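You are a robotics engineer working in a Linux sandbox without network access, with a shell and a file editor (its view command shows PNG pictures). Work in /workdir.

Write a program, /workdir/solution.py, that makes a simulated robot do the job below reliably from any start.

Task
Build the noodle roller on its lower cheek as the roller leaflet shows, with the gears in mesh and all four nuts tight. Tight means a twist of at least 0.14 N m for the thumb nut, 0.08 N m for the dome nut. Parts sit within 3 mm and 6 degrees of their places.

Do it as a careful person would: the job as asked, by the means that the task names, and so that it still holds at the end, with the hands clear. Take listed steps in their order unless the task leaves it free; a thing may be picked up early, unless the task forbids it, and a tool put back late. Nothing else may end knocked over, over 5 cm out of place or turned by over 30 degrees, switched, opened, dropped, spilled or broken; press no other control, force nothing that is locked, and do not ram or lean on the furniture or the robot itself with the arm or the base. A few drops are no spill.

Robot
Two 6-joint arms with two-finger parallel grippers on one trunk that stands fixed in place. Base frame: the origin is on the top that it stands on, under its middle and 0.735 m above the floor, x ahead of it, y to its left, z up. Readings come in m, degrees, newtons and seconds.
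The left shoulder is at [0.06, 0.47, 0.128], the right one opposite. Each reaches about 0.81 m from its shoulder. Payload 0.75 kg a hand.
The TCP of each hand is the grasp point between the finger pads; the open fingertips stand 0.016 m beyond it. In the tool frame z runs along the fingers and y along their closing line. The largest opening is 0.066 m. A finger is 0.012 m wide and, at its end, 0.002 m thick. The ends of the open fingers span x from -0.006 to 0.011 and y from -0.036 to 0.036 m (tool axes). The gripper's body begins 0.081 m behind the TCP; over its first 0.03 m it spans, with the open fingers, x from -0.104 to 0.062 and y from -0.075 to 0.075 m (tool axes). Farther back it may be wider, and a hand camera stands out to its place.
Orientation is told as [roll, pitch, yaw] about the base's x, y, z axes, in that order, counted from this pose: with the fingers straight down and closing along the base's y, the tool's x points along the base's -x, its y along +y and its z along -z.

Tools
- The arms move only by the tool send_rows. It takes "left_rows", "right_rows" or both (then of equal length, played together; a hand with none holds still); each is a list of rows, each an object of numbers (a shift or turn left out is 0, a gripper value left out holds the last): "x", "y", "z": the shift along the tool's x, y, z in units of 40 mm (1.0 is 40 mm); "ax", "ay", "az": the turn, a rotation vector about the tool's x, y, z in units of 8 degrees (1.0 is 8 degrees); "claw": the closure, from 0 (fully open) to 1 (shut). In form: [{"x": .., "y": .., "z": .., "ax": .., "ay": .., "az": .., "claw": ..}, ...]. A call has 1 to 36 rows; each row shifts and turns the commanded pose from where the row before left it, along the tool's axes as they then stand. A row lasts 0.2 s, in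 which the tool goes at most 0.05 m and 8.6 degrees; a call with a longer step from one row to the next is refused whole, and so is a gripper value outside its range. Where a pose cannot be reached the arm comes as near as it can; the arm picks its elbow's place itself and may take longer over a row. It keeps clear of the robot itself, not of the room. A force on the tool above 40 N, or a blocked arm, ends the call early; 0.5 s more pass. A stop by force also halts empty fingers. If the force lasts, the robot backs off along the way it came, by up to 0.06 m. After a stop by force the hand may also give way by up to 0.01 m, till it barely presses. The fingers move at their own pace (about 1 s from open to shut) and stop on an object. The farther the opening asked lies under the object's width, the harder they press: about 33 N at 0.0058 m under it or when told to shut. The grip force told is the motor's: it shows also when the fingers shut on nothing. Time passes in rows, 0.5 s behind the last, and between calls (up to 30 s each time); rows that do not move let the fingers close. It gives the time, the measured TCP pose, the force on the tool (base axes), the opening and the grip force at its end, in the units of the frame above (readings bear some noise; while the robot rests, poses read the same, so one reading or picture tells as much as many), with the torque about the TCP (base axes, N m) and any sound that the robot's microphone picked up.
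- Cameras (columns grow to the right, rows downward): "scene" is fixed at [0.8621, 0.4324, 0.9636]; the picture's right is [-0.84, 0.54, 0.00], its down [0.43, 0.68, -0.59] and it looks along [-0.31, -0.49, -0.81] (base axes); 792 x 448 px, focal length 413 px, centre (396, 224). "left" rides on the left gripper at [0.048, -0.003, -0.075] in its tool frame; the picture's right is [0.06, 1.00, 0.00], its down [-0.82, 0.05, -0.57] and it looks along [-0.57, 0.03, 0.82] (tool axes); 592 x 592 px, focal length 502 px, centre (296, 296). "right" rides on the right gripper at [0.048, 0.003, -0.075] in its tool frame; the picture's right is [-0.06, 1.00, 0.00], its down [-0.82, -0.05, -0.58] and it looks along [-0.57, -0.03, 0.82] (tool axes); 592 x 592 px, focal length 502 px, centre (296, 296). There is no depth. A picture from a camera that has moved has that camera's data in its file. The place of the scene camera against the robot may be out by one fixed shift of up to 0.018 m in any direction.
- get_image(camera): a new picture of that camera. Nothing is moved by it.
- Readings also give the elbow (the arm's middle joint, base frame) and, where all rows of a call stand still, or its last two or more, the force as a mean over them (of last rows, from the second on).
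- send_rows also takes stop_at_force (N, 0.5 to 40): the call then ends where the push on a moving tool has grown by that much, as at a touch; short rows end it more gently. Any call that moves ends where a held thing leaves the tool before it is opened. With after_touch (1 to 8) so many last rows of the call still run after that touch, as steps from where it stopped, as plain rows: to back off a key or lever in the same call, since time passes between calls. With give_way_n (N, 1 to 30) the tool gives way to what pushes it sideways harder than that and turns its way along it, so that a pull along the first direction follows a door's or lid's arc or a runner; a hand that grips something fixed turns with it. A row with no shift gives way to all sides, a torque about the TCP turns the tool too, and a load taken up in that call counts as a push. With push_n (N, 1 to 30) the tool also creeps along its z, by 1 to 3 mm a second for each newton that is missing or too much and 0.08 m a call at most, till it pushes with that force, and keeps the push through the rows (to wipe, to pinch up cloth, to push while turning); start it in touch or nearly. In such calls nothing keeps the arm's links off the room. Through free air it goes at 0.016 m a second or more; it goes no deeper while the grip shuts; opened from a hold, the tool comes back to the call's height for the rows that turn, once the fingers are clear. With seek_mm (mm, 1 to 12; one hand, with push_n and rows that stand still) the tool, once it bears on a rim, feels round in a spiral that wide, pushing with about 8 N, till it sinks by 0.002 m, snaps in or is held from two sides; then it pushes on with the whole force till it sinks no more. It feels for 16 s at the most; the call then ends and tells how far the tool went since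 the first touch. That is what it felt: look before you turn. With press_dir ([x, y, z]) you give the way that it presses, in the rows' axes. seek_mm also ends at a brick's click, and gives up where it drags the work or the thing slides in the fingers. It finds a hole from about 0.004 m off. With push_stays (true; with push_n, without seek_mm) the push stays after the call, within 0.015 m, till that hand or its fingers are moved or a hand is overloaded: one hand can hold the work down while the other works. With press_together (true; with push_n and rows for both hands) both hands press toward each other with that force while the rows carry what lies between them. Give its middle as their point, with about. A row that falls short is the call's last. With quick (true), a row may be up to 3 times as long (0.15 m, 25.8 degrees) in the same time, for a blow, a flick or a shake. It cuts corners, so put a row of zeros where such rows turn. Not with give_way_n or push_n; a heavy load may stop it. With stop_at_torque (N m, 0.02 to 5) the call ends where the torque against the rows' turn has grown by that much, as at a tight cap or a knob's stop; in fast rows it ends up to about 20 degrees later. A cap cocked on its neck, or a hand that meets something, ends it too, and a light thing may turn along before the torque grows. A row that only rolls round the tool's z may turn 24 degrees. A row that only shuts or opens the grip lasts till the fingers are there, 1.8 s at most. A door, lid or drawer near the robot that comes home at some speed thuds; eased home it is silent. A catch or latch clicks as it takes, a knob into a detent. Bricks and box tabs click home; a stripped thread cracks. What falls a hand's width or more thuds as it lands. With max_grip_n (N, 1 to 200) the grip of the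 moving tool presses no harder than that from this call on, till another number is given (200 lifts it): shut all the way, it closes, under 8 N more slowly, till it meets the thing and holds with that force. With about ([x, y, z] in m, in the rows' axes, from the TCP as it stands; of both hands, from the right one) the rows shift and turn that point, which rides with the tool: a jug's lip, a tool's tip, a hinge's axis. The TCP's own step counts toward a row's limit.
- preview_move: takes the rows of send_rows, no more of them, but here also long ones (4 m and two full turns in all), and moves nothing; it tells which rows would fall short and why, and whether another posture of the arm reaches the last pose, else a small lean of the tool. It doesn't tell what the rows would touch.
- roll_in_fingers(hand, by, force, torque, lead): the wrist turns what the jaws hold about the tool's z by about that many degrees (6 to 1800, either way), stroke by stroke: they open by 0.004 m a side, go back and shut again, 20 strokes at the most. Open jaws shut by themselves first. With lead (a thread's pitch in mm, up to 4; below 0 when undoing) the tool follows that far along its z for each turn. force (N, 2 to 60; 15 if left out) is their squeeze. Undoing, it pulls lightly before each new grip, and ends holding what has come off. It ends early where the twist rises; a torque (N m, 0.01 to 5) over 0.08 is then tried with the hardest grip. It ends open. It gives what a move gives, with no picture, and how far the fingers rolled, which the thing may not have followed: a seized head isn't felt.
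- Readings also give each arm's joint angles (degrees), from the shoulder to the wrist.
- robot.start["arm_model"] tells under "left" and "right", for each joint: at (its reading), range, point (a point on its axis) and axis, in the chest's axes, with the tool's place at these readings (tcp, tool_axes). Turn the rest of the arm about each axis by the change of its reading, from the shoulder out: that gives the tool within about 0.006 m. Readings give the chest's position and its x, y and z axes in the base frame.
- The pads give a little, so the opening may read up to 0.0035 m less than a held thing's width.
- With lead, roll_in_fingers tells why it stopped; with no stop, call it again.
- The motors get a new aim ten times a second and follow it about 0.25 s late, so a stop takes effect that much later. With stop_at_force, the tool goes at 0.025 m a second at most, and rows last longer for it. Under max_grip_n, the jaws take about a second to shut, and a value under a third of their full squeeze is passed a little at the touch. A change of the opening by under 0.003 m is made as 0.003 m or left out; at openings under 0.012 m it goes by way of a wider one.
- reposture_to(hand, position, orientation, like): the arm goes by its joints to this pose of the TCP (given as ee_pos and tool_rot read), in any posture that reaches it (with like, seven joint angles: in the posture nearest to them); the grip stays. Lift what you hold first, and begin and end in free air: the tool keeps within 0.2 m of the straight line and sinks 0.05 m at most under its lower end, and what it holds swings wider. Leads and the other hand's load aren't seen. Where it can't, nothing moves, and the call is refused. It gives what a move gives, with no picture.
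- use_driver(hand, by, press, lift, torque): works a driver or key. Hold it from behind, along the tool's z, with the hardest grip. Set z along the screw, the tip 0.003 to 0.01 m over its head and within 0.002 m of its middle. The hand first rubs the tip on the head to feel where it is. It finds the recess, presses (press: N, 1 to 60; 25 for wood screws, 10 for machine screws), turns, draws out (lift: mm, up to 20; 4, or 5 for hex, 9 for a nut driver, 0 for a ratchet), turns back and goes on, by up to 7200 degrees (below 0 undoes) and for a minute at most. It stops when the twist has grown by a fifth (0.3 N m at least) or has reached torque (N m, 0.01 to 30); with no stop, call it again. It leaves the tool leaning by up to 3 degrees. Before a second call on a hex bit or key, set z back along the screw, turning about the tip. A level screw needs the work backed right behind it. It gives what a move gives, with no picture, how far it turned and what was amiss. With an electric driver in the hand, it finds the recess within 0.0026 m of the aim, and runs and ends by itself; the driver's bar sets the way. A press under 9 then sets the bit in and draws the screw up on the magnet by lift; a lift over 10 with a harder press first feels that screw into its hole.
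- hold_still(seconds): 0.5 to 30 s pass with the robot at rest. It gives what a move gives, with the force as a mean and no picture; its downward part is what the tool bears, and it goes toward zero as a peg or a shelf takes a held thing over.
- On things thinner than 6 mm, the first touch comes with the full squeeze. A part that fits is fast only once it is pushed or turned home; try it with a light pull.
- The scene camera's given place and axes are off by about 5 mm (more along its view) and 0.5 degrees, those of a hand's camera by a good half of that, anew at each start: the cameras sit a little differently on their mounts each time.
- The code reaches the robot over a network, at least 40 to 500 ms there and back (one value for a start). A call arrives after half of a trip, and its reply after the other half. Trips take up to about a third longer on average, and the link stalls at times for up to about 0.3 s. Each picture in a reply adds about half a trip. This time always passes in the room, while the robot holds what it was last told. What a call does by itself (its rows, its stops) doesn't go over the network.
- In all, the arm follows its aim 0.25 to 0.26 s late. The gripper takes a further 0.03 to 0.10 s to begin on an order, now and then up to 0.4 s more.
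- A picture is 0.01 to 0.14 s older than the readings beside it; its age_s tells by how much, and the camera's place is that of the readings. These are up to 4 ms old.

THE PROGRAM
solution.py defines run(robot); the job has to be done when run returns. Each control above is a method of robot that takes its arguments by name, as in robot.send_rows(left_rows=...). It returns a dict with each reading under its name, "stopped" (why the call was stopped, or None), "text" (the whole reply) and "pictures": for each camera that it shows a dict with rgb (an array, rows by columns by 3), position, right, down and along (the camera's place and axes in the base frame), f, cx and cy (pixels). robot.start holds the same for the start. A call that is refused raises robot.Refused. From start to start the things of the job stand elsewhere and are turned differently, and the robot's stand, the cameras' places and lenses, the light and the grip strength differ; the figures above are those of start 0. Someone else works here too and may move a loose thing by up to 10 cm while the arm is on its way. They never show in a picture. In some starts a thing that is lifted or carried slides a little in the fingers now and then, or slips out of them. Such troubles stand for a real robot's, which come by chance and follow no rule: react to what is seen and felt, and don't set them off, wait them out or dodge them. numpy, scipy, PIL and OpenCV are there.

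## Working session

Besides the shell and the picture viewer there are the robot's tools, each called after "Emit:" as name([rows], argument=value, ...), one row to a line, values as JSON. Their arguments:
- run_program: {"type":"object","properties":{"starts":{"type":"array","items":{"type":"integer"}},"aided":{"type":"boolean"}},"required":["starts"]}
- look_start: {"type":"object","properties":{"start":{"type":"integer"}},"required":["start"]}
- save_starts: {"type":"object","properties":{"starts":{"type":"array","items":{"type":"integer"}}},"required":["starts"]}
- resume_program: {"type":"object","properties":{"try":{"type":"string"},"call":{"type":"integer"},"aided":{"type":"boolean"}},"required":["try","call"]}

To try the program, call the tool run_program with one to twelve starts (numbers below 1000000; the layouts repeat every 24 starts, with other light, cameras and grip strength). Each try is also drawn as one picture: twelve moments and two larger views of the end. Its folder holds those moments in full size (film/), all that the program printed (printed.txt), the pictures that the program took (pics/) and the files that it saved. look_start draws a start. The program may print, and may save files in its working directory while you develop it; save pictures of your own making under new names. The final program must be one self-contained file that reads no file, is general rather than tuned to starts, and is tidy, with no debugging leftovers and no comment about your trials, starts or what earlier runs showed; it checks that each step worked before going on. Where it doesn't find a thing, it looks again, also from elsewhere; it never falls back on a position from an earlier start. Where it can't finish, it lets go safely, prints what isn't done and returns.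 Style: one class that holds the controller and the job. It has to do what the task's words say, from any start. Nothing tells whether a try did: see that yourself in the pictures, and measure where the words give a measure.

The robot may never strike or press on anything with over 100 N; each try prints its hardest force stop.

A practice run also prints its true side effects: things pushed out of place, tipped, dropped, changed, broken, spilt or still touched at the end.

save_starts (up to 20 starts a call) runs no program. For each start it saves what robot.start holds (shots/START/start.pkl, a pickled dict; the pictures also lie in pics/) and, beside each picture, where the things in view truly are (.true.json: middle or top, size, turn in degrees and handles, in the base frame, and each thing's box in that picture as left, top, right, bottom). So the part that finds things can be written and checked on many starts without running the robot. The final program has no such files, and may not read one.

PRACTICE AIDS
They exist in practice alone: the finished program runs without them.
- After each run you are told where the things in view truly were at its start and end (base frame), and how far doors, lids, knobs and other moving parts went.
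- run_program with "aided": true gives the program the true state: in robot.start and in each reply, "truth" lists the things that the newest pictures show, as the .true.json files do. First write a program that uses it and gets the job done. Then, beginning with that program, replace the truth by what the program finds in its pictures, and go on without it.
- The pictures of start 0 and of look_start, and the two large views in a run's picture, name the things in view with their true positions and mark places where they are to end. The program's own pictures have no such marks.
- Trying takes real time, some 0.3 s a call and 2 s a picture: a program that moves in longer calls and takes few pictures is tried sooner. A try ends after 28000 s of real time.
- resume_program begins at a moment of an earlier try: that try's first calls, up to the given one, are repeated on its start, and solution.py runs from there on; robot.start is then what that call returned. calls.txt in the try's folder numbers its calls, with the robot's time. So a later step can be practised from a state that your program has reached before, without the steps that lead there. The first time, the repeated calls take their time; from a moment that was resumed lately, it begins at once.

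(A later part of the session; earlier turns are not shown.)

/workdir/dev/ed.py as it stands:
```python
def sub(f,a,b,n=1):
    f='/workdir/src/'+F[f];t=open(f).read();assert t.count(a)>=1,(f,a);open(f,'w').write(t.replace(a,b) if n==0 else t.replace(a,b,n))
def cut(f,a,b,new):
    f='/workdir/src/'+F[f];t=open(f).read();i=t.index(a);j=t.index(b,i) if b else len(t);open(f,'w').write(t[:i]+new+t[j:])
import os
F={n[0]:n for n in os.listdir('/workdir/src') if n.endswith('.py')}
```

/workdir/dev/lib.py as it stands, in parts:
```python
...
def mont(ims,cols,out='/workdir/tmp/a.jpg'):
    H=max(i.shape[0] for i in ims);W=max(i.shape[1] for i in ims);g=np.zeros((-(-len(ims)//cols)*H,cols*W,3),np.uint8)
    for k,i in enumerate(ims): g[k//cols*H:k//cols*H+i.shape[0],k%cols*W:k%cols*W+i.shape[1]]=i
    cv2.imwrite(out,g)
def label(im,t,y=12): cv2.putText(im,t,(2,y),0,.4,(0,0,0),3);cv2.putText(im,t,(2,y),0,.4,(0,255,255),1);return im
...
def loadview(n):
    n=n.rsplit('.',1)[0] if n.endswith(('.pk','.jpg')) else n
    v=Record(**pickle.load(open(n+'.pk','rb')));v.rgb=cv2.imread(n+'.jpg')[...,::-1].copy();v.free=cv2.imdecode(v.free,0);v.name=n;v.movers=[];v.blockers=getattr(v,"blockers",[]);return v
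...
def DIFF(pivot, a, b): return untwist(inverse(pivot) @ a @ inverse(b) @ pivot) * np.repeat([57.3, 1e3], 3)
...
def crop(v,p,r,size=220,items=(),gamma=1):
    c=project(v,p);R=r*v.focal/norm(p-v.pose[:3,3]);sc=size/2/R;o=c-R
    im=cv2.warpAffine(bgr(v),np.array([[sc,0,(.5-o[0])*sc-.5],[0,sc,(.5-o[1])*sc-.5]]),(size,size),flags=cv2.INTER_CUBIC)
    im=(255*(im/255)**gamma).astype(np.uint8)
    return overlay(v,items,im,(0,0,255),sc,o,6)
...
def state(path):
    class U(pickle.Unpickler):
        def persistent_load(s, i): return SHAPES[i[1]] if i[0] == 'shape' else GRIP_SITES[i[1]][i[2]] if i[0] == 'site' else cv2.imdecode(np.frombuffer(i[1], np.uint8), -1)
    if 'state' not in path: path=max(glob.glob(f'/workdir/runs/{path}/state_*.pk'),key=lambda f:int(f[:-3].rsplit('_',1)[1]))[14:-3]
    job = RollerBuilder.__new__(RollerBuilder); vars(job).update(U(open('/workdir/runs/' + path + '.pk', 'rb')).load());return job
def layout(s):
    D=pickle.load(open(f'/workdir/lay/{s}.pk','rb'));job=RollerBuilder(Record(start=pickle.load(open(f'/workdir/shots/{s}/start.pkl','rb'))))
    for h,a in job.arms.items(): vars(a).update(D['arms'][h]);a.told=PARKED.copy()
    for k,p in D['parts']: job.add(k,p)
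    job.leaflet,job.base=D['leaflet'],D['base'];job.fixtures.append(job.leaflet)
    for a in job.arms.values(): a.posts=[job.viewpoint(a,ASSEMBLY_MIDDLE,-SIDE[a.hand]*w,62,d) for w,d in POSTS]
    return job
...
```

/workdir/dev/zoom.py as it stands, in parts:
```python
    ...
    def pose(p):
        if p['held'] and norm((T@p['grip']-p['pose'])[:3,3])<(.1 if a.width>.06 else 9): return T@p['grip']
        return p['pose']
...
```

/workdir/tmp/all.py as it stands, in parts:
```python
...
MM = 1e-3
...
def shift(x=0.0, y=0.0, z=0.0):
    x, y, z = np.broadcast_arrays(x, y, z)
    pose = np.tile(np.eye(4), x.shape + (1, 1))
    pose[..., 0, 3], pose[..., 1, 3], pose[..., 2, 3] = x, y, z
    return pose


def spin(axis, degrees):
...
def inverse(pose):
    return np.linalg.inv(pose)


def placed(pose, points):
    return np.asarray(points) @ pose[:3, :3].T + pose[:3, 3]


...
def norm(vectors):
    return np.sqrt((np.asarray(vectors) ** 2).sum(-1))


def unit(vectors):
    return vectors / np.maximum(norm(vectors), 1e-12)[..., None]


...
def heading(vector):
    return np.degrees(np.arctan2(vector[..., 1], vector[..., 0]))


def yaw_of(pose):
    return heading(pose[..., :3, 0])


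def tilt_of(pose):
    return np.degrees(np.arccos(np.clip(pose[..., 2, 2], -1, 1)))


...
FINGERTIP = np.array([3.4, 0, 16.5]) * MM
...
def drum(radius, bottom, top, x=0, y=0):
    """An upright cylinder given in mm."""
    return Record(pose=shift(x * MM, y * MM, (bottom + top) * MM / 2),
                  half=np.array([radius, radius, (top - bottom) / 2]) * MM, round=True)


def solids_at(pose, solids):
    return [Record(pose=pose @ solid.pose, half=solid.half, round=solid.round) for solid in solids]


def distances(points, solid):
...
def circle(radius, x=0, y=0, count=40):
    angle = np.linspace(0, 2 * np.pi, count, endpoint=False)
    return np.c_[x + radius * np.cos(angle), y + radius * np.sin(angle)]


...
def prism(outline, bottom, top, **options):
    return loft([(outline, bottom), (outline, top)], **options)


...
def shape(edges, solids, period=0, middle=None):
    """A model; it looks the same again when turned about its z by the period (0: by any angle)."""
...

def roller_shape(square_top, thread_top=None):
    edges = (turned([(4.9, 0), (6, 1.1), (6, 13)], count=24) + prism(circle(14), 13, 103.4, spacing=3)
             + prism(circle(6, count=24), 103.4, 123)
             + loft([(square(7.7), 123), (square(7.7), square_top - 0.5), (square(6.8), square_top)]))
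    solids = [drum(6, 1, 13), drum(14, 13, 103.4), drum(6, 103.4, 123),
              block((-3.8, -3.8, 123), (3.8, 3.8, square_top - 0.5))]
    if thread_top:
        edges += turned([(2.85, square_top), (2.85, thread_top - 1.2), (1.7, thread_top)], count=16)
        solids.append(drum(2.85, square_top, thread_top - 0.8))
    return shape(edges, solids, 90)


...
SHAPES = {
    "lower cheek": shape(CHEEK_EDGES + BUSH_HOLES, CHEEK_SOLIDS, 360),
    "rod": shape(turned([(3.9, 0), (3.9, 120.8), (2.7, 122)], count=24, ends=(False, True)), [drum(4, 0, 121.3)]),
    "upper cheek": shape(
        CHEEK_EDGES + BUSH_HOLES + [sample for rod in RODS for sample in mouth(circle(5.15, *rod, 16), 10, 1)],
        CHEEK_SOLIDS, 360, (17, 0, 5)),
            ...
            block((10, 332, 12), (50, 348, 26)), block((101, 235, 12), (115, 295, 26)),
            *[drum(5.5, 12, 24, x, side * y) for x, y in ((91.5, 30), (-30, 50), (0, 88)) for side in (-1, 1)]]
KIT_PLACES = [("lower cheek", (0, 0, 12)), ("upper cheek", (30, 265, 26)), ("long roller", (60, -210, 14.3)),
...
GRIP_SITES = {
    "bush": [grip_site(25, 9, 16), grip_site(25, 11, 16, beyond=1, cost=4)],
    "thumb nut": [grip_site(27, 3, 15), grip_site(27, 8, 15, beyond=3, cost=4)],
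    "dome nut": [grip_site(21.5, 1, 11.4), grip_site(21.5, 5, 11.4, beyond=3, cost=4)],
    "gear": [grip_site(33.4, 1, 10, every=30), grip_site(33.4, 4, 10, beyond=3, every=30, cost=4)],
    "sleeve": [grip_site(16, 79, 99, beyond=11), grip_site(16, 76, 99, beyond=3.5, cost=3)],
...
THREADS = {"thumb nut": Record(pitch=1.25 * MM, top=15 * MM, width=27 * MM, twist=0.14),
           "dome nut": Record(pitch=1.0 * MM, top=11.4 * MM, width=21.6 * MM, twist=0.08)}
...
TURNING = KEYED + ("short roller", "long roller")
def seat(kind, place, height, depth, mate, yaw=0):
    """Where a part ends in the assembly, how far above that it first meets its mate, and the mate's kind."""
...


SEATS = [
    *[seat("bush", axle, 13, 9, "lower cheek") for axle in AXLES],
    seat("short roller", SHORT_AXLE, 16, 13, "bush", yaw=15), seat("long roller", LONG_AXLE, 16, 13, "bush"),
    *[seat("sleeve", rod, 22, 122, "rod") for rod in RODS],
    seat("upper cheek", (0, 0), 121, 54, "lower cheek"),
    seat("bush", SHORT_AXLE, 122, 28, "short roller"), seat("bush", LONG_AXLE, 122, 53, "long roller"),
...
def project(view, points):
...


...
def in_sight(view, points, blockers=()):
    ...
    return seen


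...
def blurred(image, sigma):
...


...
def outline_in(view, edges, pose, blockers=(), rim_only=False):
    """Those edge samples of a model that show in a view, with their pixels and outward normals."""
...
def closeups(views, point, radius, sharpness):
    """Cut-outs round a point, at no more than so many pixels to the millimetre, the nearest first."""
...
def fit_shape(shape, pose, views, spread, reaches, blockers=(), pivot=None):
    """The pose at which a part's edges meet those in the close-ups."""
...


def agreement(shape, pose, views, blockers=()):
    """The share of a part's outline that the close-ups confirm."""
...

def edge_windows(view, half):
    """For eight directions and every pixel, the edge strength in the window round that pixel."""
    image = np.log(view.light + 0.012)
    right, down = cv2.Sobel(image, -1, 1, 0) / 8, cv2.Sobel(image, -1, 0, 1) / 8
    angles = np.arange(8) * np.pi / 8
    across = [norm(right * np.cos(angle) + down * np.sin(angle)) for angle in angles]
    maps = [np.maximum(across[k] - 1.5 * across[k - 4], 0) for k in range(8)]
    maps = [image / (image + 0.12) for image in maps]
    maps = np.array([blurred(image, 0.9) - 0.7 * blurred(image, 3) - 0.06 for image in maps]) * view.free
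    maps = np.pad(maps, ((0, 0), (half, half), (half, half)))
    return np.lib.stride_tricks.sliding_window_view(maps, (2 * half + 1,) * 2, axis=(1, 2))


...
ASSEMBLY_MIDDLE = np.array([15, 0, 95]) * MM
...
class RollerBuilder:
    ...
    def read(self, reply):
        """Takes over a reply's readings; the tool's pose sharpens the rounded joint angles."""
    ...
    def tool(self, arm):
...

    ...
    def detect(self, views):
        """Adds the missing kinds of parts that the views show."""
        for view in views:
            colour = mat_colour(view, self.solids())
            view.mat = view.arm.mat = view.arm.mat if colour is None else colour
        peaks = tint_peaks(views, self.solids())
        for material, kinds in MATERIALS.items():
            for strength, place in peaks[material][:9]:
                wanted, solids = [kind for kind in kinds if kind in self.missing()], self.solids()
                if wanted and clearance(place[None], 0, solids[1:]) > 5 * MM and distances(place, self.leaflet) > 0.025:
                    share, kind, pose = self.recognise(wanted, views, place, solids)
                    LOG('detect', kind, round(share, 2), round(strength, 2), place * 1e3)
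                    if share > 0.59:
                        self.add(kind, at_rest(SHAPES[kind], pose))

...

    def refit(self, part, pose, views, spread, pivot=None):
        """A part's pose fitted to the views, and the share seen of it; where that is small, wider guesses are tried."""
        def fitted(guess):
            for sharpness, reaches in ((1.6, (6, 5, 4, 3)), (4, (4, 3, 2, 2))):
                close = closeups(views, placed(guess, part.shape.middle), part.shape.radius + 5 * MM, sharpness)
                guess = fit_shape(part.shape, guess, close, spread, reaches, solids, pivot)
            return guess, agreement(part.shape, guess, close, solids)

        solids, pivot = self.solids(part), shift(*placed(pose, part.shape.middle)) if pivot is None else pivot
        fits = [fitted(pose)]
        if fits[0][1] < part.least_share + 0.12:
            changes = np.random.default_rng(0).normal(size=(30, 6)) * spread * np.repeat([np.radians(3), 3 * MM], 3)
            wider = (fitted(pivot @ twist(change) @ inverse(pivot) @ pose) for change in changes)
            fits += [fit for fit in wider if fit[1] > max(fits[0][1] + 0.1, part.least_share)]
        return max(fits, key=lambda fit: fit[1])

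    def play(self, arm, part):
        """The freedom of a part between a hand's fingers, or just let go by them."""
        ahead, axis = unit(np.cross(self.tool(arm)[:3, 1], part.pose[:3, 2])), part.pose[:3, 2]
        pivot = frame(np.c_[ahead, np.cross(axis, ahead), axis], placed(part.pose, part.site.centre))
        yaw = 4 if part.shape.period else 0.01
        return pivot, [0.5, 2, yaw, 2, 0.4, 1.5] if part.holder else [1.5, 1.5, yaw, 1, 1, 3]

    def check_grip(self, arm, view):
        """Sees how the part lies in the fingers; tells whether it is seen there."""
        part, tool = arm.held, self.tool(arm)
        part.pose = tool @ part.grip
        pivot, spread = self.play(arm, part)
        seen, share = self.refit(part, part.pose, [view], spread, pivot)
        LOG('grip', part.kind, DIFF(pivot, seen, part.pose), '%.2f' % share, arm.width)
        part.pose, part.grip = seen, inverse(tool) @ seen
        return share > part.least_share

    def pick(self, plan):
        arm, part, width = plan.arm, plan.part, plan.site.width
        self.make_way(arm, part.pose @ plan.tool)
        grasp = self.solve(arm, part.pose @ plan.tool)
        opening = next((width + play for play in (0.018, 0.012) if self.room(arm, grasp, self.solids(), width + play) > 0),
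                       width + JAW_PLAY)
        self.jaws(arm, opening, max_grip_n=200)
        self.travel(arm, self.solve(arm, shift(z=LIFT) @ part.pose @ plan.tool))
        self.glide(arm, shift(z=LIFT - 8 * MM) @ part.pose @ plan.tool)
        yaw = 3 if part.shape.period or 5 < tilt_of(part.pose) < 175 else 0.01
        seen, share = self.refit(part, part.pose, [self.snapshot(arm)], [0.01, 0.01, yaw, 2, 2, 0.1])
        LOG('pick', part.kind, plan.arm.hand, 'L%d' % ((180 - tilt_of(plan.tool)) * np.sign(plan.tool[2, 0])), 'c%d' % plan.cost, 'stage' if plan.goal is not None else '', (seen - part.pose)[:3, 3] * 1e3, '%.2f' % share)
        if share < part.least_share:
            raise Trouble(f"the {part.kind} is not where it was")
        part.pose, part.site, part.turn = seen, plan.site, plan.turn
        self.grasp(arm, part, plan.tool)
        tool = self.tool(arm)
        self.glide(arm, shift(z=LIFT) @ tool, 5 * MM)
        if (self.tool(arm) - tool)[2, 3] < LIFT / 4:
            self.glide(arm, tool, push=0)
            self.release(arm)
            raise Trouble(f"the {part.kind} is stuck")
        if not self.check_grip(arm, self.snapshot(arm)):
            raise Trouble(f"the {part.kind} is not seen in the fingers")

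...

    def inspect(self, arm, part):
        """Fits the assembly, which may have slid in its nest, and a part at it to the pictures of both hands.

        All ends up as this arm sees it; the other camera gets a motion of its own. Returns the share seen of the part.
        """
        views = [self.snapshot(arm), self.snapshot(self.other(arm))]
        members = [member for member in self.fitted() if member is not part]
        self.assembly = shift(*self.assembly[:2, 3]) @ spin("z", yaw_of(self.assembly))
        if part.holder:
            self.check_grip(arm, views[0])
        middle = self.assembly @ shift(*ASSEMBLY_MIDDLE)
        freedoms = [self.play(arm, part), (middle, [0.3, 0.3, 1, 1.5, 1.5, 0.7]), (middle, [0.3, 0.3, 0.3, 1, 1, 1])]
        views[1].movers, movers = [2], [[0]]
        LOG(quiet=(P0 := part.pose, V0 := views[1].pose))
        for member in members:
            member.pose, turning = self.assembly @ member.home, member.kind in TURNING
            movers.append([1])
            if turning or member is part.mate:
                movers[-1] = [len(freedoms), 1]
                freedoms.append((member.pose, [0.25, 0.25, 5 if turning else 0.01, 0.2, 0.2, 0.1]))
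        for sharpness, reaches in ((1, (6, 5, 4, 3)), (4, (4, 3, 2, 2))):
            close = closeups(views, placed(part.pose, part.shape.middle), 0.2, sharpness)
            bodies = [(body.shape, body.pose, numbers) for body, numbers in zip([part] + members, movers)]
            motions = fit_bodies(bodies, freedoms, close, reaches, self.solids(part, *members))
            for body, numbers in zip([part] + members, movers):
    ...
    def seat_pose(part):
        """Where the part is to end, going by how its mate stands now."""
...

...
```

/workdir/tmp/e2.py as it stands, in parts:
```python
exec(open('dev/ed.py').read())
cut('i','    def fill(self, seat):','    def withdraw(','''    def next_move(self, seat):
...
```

View /workdir/tmp/a.jpg

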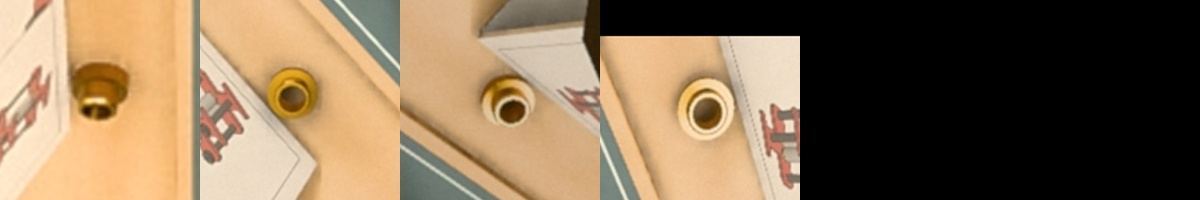

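```bash
cd /workdir && for s in 4 2 0 8 22 13; do echo "== $s"; dev/lg 022_start$s 80 | grep -A7 stage | grep -E "pick|confirm|TROUBLE" | tr '\n' '|' | cut -c1-900; echo; done; grep -h detect runs/022_start{4,2,0}/log.txt | grep -v "^\[9[0-9] " | head -12; cat > tmp/t.py <<'E'
exec(open('/workdir/dev/lib.py').read())
ims=[];e=np.array(prism(circle(4,count=12),12,27,spacing=3))
for f in sorted(glob.glob('runs/022_start4/v/*.pk')):
    n=int(f[-7:-3])
    if 375<n<436:
        v=loadview(f)
        for y in (-.19,-.25):
            p=np.array([-.035,y,.02])
            if in_sight(v,p[None])[0] and unit(v.pose[:3,3]-p)[2]<.85: ims.append(label(crop(v,p,.02,200,[(e,shift(-.035,y))]),str(n)))
mont(ims[:6],6)
E
python3 tmp/t.py
```

```text
== 4
364 pick bush right L132 c25 stage [.1 -.4 0] .68|386 confirm bush [-.2 -.2 -.4 -.2 -.3 1.1] .42|391 pick bush right L45 c3 [.5 0 0] .68|396 TROUBLE the right arm reported: stopped in row 4 (right hand): the held thin|

== 2
1031 pick thumb nut left L-140 c25 stage [-.1 .4 0] .72|1054 confirm thumb nut [-.4 0 .3 -.6 .1 0] .68|1059 pick thumb nut left L54 c5 [-.1 -.9 0] .41|

== 0
396 pick bush right L-104 c24 stage [.8 0 0] .82|420 confirm bush [.3 0 -.4 .4 .3 0] .84|425 pick bush right L48 c3 [.1 -.1 0] .77|

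== 8
917 pick crank left L-24 c21 stage [.5 -.1 0] .76|939 confirm crank [1.0 -1.1 .7 0 -1.2 0] .80|944 pick crank left L24 c6 [0 0 0] .81|

== 22

== 13

[386 686s] detect bush 0.82 0.22 [ -10. -216.   21.]
[408 730s] detect bush 0.86 0.32 [ -14. -208.   21.]
[433 775s] detect bush 0.84 0.15 [  -6. -216.   21.]
[782 1636s] detect thumb nut 0.45 0.28 [ 246. -128.   21.]
[868 1774s] detect thumb nut 0.18 0.05 [114.  56.  21.]
[868 1774s] detect thumb nut 0.31 0.03 [326. 412.   9.]
[868 1774s] detect thumb nut 0.07 0.02 [150.  64.  21.]
[868 1774s] detect thumb nut 0.17 0.02 [122.  32.  21.]
[868 1774s] detect thumb nut 0.24 0.01 [78. 68. 21.]
[954 1927s] detect thumb nut 0.29 0.02 [106. -36.  21.]
[954 1927s] detect thumb nut 0.18 0.01 [  14. -172.   21.]
[954 1927s] detect thumb nut 0.07 0.01 [  22. -144.   21.]
```

View /workdir/tmp/a.jpg

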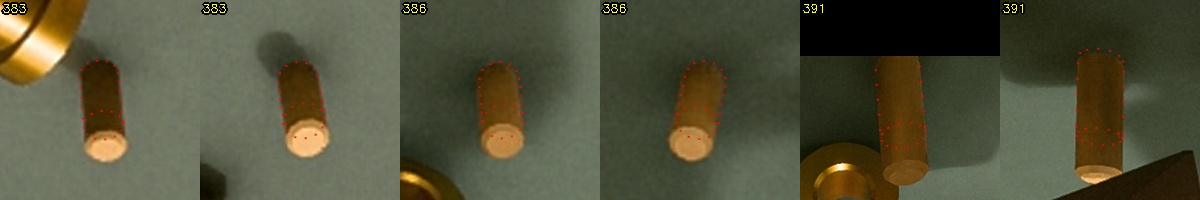

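```bash
cd /workdir && cat > tmp/e3.py <<'E'
exec(open('dev/ed.py').read())
sub('b','''            *[drum(5.5, 12, 24,''','''            *[drum(4, 12, 34, -35, y) for y in (-190, -250, -310)],
            *[drum(5.5, 12, 24,''')
sub('e','''            for strength, place in peaks[material][:9]:''','''            for strength, place in sorted(peaks[material][:9], key=lambda peak: distances(peak[1], self.leaflet) < 0.025):''')
sub('e',''' > 5 * MM and distances(place, self.leaflet) > 0.025:''',''' > 5 * MM:''')
sub('c','''def edge_windows(view, half):
    """For eight directions and every pixel, the edge strength in the window round that pixel."""
''','''def edge_maps(view):
    """For eight directions and every pixel, how much an edge stands out there."""
''')
sub('c','''    maps = np.array([blurred(image, 0.9) - 0.7 * blurred(image, 3) - 0.06 for image in maps]) * view.free
    maps = np.pad(maps, ((0, 0), (half, half), (half, half)))
    return np.lib.stride_tricks.sliding_window_view(maps, (2 * half + 1,) * 2, axis=(1, 2))
''','''    return np.array([blurred(image, 0.9) - 0.7 * blurred(image, 3) - 0.06 for image in maps]) * view.free


def edge_windows(view, half):
    """The edge maps in the window round each pixel."""
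    maps = np.pad(edge_maps(view), ((0, 0), (half, half), (half, half)))
    return np.lib.stride_tricks.sliding_window_view(maps, (2 * half + 1,) * 2, axis=(1, 2))


def scan(shape, pose, views, pivot, spread, blockers):
    """A few unlike poses, out of many within a wide spread, at which a model's outline lies best on edges."""
    def scored(changes):
        motions = shift(*changes[:, 3:].T)
        motions[:, :3, :3] = Rotation.from_rotvec(changes[:, :3]).as_matrix()
        motions, scores = pivot @ motions @ inverse(pivot), np.zeros(len(changes))
        for view, maps, outline in sights:
            every = 1 + len(outline.points) // 200
            points = outline.points[::every] @ motions[:, :3, :3].swapaxes(1, 2) + motions[:, None, :3, 3]
            pixels = np.clip(project(view, points) + 1.5, 0, np.array(maps.shape[:0:-1]) - 1).astype(int)
            directions = np.round(heading(outline.normals[::every]) / 22.5).astype(int) % 8
            scores += maps[directions, pixels[..., 1], pixels[..., 0]] @ outline.lengths[::every] * every
        order = np.argsort(-scores)[:400]
        return changes[order], motions[order] @ pose

    def unlike(poses, count):
        middles, axes = poses[:, :3] @ np.r_[shape.middle, 1], poses[:, :3, 2 * (shape.period < 360):3]
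        marks, kept = np.c_[middles, 0.6 * shape.radius * axes.reshape(len(poses), -1)], [0]
        for index, mark in enumerate(marks):
            if len(kept) < count and norm(marks[kept] - mark).min() > 2.5 * MM / sharpness:
                kept.append(index)
        return kept

    sharpness, solids = min(1.2, 0.055 / shape.radius), solids_at(pose, shape.solids) + list(blockers)
    sights = [(view, np.pad(edge_maps(view), ((0, 0), (1, 1), (1, 1))),
               outline_in(Record(**{**vars(view), "free": np.ones_like(view.free)}), shape.edges, pose, solids))
              for view in closeups(views, placed(pose, shape.middle), shape.radius + 12 * MM, sharpness)]
    scales, chance = spread * np.repeat([np.radians(1), MM], 3), np.random.default_rng(0)
    leaders = np.zeros((1, 6))
    for share, draws, count in ((1, 4000, 40), (0.35, 2000, 16), (0.15, 1000, 8), (0.07, 500, 4)):
        changes, poses = scored(np.vstack([leaders, np.resize(leaders, (draws, 6)) + chance.normal(0, share, (draws, 6)) * scales]))
        kept = unlike(poses, count)
        leaders = changes[kept]
    return poses[kept]


def track(shape, pose, views, pivot, spread, blockers, enough):
    """A model's pose fitted to the views, and the share seen of it; if that is not enough, a wider spread is scanned."""
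    def fitted(guess, first_reaches):
        for sharpness, reaches in ((1.6, first_reaches), (4, (4, 3, 2, 2))):
            close = closeups(views, placed(guess, shape.middle), shape.radius + 5 * MM, sharpness)
            guess = fit_shape(shape, guess, close, spread, reaches, blockers, pivot)
        return guess, agreement(shape, guess, close, blockers)

    fits, spread = [fitted(pose, (6, 5, 4, 3))], np.array(spread)
    if fits[0][1] < enough:
        wider = (fitted(guess, (4, 3, 3)) for guess in scan(shape, pose, views, pivot, 3 * spread * (spread >= 1), blockers))
        fits += [fit for fit in wider if fit[1] > fits[0][1] + 0.06]
    return max(fits, key=lambda fit: fit[1])
''')
cut('g','    def refit(','    def play(','''    def refit(self, part, pose, views, spread, pivot=None):
        pivot = shift(*placed(pose, part.shape.middle)) if pivot is None else pivot
        return track(part.shape, pose, views, pivot, spread, self.solids(part), part.least_share + 0.25)

''')
E
python3 tmp/e3.py; cat > dev/rep.py <<'E'
# helpers to replay logged inspections
exec(open('/workdir/dev/lib.py').read())
import re
def moment(job,run,n,two=True):
    "job with the parts as they were when picture n was taken; returns views"
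    V=[loadview(f'/workdir/runs/{run}/v/{k:04d}') for k in ((n-1,n) if two else (n,))];job.parts=[]
    for v in V:
        a=job.arms[v.arm.hand];a.told,a.width=v.told,v.arm.width;v.arm=a;a.held=None
    arm=V[0].arm
    for d in V[0].parts:
        p=Record(**d);p.shape=SHAPES[p.kind];p.holder=arm if d['held'] else None;job.parts.append(p)
        if p.holder:
            arm.held=p;p.pose=job.tool(arm)@p.grip
        if 'grip' in d: p.site=min(GRIP_SITES[p.kind],key=lambda s:norm(placed(p.grip,s.centre)-FINGERTIP))
    c=job.parts[0];job.assembly=c.pose@inverse(c.home)
    return arm,V
def lines(run,pat): return [(int(l[1:].split()[0]),l.split('] ',1)[1].strip()) for l in open(f'/workdir/runs/{run}/log.txt') if re.match(r'\[\d+ \d+s\] '+pat,l)]
E
cat > tmp/t.py <<'E'
exec(open('/workdir/dev/rep.py').read())
for s in sys.argv[1:]:
    run='022_start'+s;job=state(run);sh={};t=time.time()
    for n,l in lines(run,'see'):
        arm,V=moment(job,run,n);p=arm.held
        if not p: continue
        pivot,spread=job.play(arm,p)
        a=track(p.shape,p.pose,V,pivot,spread,job.solids(p),0);b=track(p.shape,p.pose,V,pivot,spread,job.solids(p),1)
        sh.setdefault(p.kind[:7],[]).append(int(b[1]*100))
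        if b[1]>a[1]: print(s,n,p.kind,'%.2f %.2f'%(a[1],b[1]),DIFF(pivot,b[0],a[0]).round(1),flush=True)
    print(s,{k:min(v) for k,v in sh.items()},'%ds'%(time.time()-t))
E
export OMP_NUM_THREADS=1; (timeout 560 python3 tmp/t.py 10 13 2 6 2>&1 | head -30 > tmp/o0) & (sleep 3; timeout 560 python3 tmp/t.py 8 0 22 4 2>&1 | head -30 >tmp/o1); wait; cat tmp/o0 tmp/o1 | cut -c1-220
```

```text
10 190 long roller 0.34 0.71 [ 0.3  9.3 -7.1  0.6 -0.1 -0.8]
10 {'bush': 69, 'short r': 70, 'long ro': 70} 2s
13 {'bush': 77, 'short r': 73, 'long ro': 75, 'sleeve': 71, 'upper c': 80, 'thumb n': 64, 'gear': 76, 'crank': 57, 'dome nu': 63} 11s
2 {'bush': 81, 'short r': 79, 'long ro': 76, 'sleeve': 66, 'upper c': 83, 'thumb n': 63, 'gear': 81, 'crank': 62, 'dome nu': 62} 12s
6 {'bush': 79, 'short r': 66, 'long ro': 68, 'sleeve': 75, 'upper c': 79} 5s
8 400 thumb nut 0.60 0.72 [ 0.1 -2.5 -0.   1.  -0.2  2.4]
8 {'bush': 75, 'short r': 78, 'long ro': 74, 'sleeve': 66, 'upper c': 76, 'thumb n': 63, 'gear': 82, 'crank': 70} 11s
0 {'bush': 78, 'short r': 69, 'long ro': 61, 'sleeve': 76, 'upper c': 80, 'thumb n': 64} 7s
22 {'bush': 83, 'short r': 76, 'long ro': 65, 'sleeve': 62, 'upper c': 82, 'thumb n': 58} 7s
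4 {'bush': 77, 'short r': 70, 'long ro': 66, 'sleeve': 74, 'upper c': 83, 'thumb n': 58} 6s
```

```bash
cd /workdir && cat > tmp/e4.py <<'E'
exec(open('dev/ed.py').read())
sub('b','''def roller_shape(''','''def joined(parts):
    """One model of several parts of the assembly."""
    edges = [np.c_[placed(part.home, part.shape.edges[:, :3]),
                   part.shape.edges[:, 3:12] @ np.kron(np.eye(3), part.home[:3, :3].T), part.shape.edges[:, 12:]]
             for part in parts]
    return shape(np.vstack(edges), [solid for part in parts for solid in solids_at(part.home, part.shape.solids)], 360)


def roller_shape(''')
cut('g','    def check_grip(','    def pick(','''    def check_grip(self, arm, *views):
        """Sees how the part lies in the fingers; tells whether it is seen there."""
        part, tool = arm.held, self.tool(arm)
        part.pose = tool @ part.grip
        pivot, spread = self.play(arm, part)
        seen, share = self.refit(part, part.pose, views, spread, pivot)
        LOG('grip', part.kind, DIFF(pivot, seen, part.pose), '%.2f' % share, arm.width)
        part.pose, part.grip = seen, inverse(tool) @ seen
        return share > part.least_share

''')
sub('g','''    def inspect(self, arm, part):
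        """Fits the assembly, which may have slid in its nest, and a part at it to the pictures of both hands.
''','''    def locate_assembly(self, views, members):
        """Follows the assembly, which may have slid in its nest or ridden up on a peg of it."""
        whole = joined([member for member in members if member.kind in FRAMEWORK])
        others = self.solids(*(member for member in members if member.kind in FRAMEWORK))
        pose, share = track(whole, self.assembly, views, self.assembly @ shift(*ASSEMBLY_MIDDLE), [1, 1, 3, 3, 3, 1], others, 0.55)
        LOG(quiet=(share < .55 or tilt_of(pose) > 1) and LOG('ASSEMBLY', '%.2f' % share, DIFF(shift(*ASSEMBLY_MIDDLE), pose, np.eye(4))))
        level = shift(*placed(pose, ASSEMBLY_MIDDLE)[:2]) @ spin("z", yaw_of(pose)) @ shift(*-ASSEMBLY_MIDDLE[:2])
        self.assembly = level if tilt_of(pose) < 1.5 else pose
        for member in members:
            member.pose = self.assembly @ member.home
        return share

    def inspect(self, arm, part):
        """Fits the assembly and a part at it to the pictures of both hands.
''')
sub('g','''        self.assembly = shift(*self.assembly[:2, 3]) @ spin("z", yaw_of(self.assembly))
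        if part.holder:
            self.check_grip(arm, views[0])
''','''        self.locate_assembly(views, members)
        if part.holder:
            self.check_grip(arm, *views)
        else:
            (pivot, spread), goal = self.play(arm, part), self.seat_pose(part)
            guesses = part.pose, shift(z=(part.pose - goal)[2, 3] * (part.kind in THREADS)) @ goal
            part.pose, _ = max((self.refit(part, guess, views, spread, pivot) for guess in guesses), key=lambda fit: fit[1])
''')
sub('g','''            member.pose, turning = self.assembly @ member.home, member.kind in TURNING
''','''            turning = member.kind in TURNING
''')
sub('b','''KEYED = ''','''FRAMEWORK = ("lower cheek", "rod", "sleeve", "upper cheek")
KEYED = ''')
E
python3 tmp/e4.py; cat >> dev/rep.py <<'E'
def in_work(job,arm,kind):
    C=[p for p in job.parts if p.kind==kind and hasattr(p,'grip')];T=job.tool(arm)
    p=min([p for p in C if p.home is None] or C,key=lambda p:norm((p.pose-T)[:3,3]))
    p.seat=min((s for s in SEATS if s.kind==kind),key=lambda s:norm((s.pose-p.pose)[:3,3]*(1,1,.3)))
    p.mate=min(job.fitted(p.seat.mate), key=lambda mate: norm((mate.home - p.seat.pose)[:3, 3]));return p
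E
cat > tmp/t.py <<'E'
exec(open('/workdir/dev/rep.py').read())
_L=LOG
LOG=lambda *a,**k:a and a[0]=='ASSEMBLY' and _L('  ',n,*a)
for s in sys.argv[1:]:
    run='022_start'+s;job=state(run);sh={};t=time.time();A=[];la=job.locate_assembly;job.locate_assembly=lambda *a:A.append(la(*a))
    for n,l in lines(run,'(seated|height)'):
        if l.startswith('seated'): kind=l[7:l.index(' [')]
        elif not (s in('22','4') and n>700): continue
        old=np.array(l[l.index('[')+1:l.index(']')].split(),float)
        arm,V=moment(job,run,n);p=in_work(job,arm,kind);job.snapshot=lambda a:V[a is not arm]
        share=job.inspect(arm,p);off=(p.pose-job.seat_pose(p))[:3,3]*1e3
        sh.setdefault(p.kind[:7],[]).append(int(share*100))
        if norm(off-old)>.8: print(s,n,kind,old,off,'%.2f'%share,flush=True)
    print(s,{k:min(v) for k,v in sh.items()},'A',np.percentile(A,[0,20,50]),'%.1fs'%((time.time()-t)/len(A)))
E
export OMP_NUM_THREADS=1; (timeout 560 python3 tmp/t.py 22 13 2 2>&1 | head -30 > tmp/o0) & (sleep 3; timeout 560 python3 tmp/t.py 8 0 4 2>&1 | head -30 >tmp/o1); wait; cat tmp/o0 tmp/o1 | cut -c1-220
```

```text
   747 ASSEMBLY 0.73 [ 2.88 -1.71 -5.44  2.24  7.99  4.99]
22 747 thumb nut [-0.06 -0.34  3.56] [ 0.04 -1.13  6.86] 0.61
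   761 ASSEMBLY 0.39 [ -0.52  -3.48 -28.73  21.2   -9.2   -0.65]
22 761 thumb nut [ 1.62 -0.39  3.93] [-1.49  1.79  8.04] 0.60
   765 ASSEMBLY 0.67 [ -1.29  -5.15 -27.18  18.12  -6.6    3.2 ]
22 765 thumb nut [ 0.88 -1.23  3.56] [-0.31 -0.3   6.89] 0.66
   779 ASSEMBLY 0.27 [-0.05 -0.31 -0.04 -3.    1.99  0.68]
22 779 thumb nut [-0.42  0.    4.49] [ 4.38 -0.29 17.8 ] 0.30
   783 ASSEMBLY 0.30 [ 0.44 -0.23  6.88 13.88 21.51 -0.19]
22 783 thumb nut [ 0.33 -0.25  3.85] [0.14 0.1  5.82] 0.69
22 {'bush': 75, 'short r': 78, 'long ro': 77, 'sleeve': 81, 'upper c': 88, 'thumb n': 30} A [0.27 0.7  0.82] 2.1s
13 {'bush': 76, 'short r': 81, 'long ro': 78, 'sleeve': 78, 'upper c': 88, 'thumb n': 58, 'gear': 83, 'crank': 63, 'dome nu': 72} A [0.69 0.79 0.82] 1.4s
2 {'bush': 80, 'short r': 76, 'long ro': 87, 'sleeve': 83, 'upper c': 85, 'thumb n': 67, 'gear': 81, 'crank': 67, 'dome nu': 69} A [0.71 0.79 0.83] 1.4s
8 968 crank [-0.27  0.3   3.43] [0.41 0.33 0.18] 0.73
8 985 crank [-0.98  0.31  3.08] [-0.06  0.16  0.16] 0.71
8 1001 crank [-0.69  0.72  2.07] [0.46 0.34 0.28] 0.74
8 {'bush': 73, 'short r': 77, 'long ro': 84, 'sleeve': 81, 'upper c': 92, 'thumb n': 61, 'gear': 85, 'crank': 71} A [0.73 0.77 0.81] 1.8s
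0 772 thumb nut [-0.14  0.86 11.9 ] [ 0.33 -0.02  7.77] 0.64
0 {'bush': 78, 'short r': 74, 'long ro': 75, 'sleeve': 86, 'upper c': 86, 'thumb n': 63} A [0.76 0.81 0.84] 1.4s
   706 ASSEMBLY 0.63 [-0.31 -4.56 -3.48 -0.91 -1.28  2.41]
4 706 thumb nut [-0.07  0.28  8.97] [-0.47 -0.73  7.14] 0.61
   710 ASSEMBLY 0.66 [-0.26 -4.58 -3.67 -1.74 -0.99  2.98]
4 710 thumb nut [-1.07  0.16 10.27] [-0.06 -0.52  7.16] 0.64
   714 ASSEMBLY 0.60 [-0.44 -5.3  -3.49 -1.4  -1.36  1.93]
4 714 thumb nut [1.47 1.2  6.98] [ 0.15 -0.46  7.38] 0.64
4 {'bush': 79, 'short r': 78, 'long ro': 80, 'sleeve': 78, 'upper c': 90, 'thumb n': 60} A [0.6  0.7  0.79] 1.8s
```

```bash
cd /workdir && ls && wc -l src/*.py
```

```text
__pycache__
dev
exp
lay
pics
runs
shots
solution.py
src
src_ctx3
src_ctx4
src_ctx5
src_ctx6
src_ctx7
start0
tmp
   280 src/a_geometry.py
   214 src/b_shapes.py
   558 src/c_vision.py
   405 src/d_control.py
    71 src/e_finding.py
   182 src/f_planning.py
   246 src/g_handling.py
   138 src/h_nuts.py
    82 src/i_job.py
  2176 total
run 022: first batch with new nut code (CAP minutes in exp/full.py)
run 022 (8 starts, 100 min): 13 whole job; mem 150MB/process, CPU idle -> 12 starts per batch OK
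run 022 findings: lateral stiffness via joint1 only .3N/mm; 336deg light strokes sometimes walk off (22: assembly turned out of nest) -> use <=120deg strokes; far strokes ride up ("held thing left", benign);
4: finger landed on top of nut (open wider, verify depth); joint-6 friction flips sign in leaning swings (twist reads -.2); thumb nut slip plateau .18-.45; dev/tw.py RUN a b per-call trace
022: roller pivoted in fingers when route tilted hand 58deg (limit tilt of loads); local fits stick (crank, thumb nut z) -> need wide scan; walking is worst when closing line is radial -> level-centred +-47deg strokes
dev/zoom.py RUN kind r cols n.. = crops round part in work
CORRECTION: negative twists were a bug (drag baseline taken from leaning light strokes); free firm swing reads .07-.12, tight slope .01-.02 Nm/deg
```

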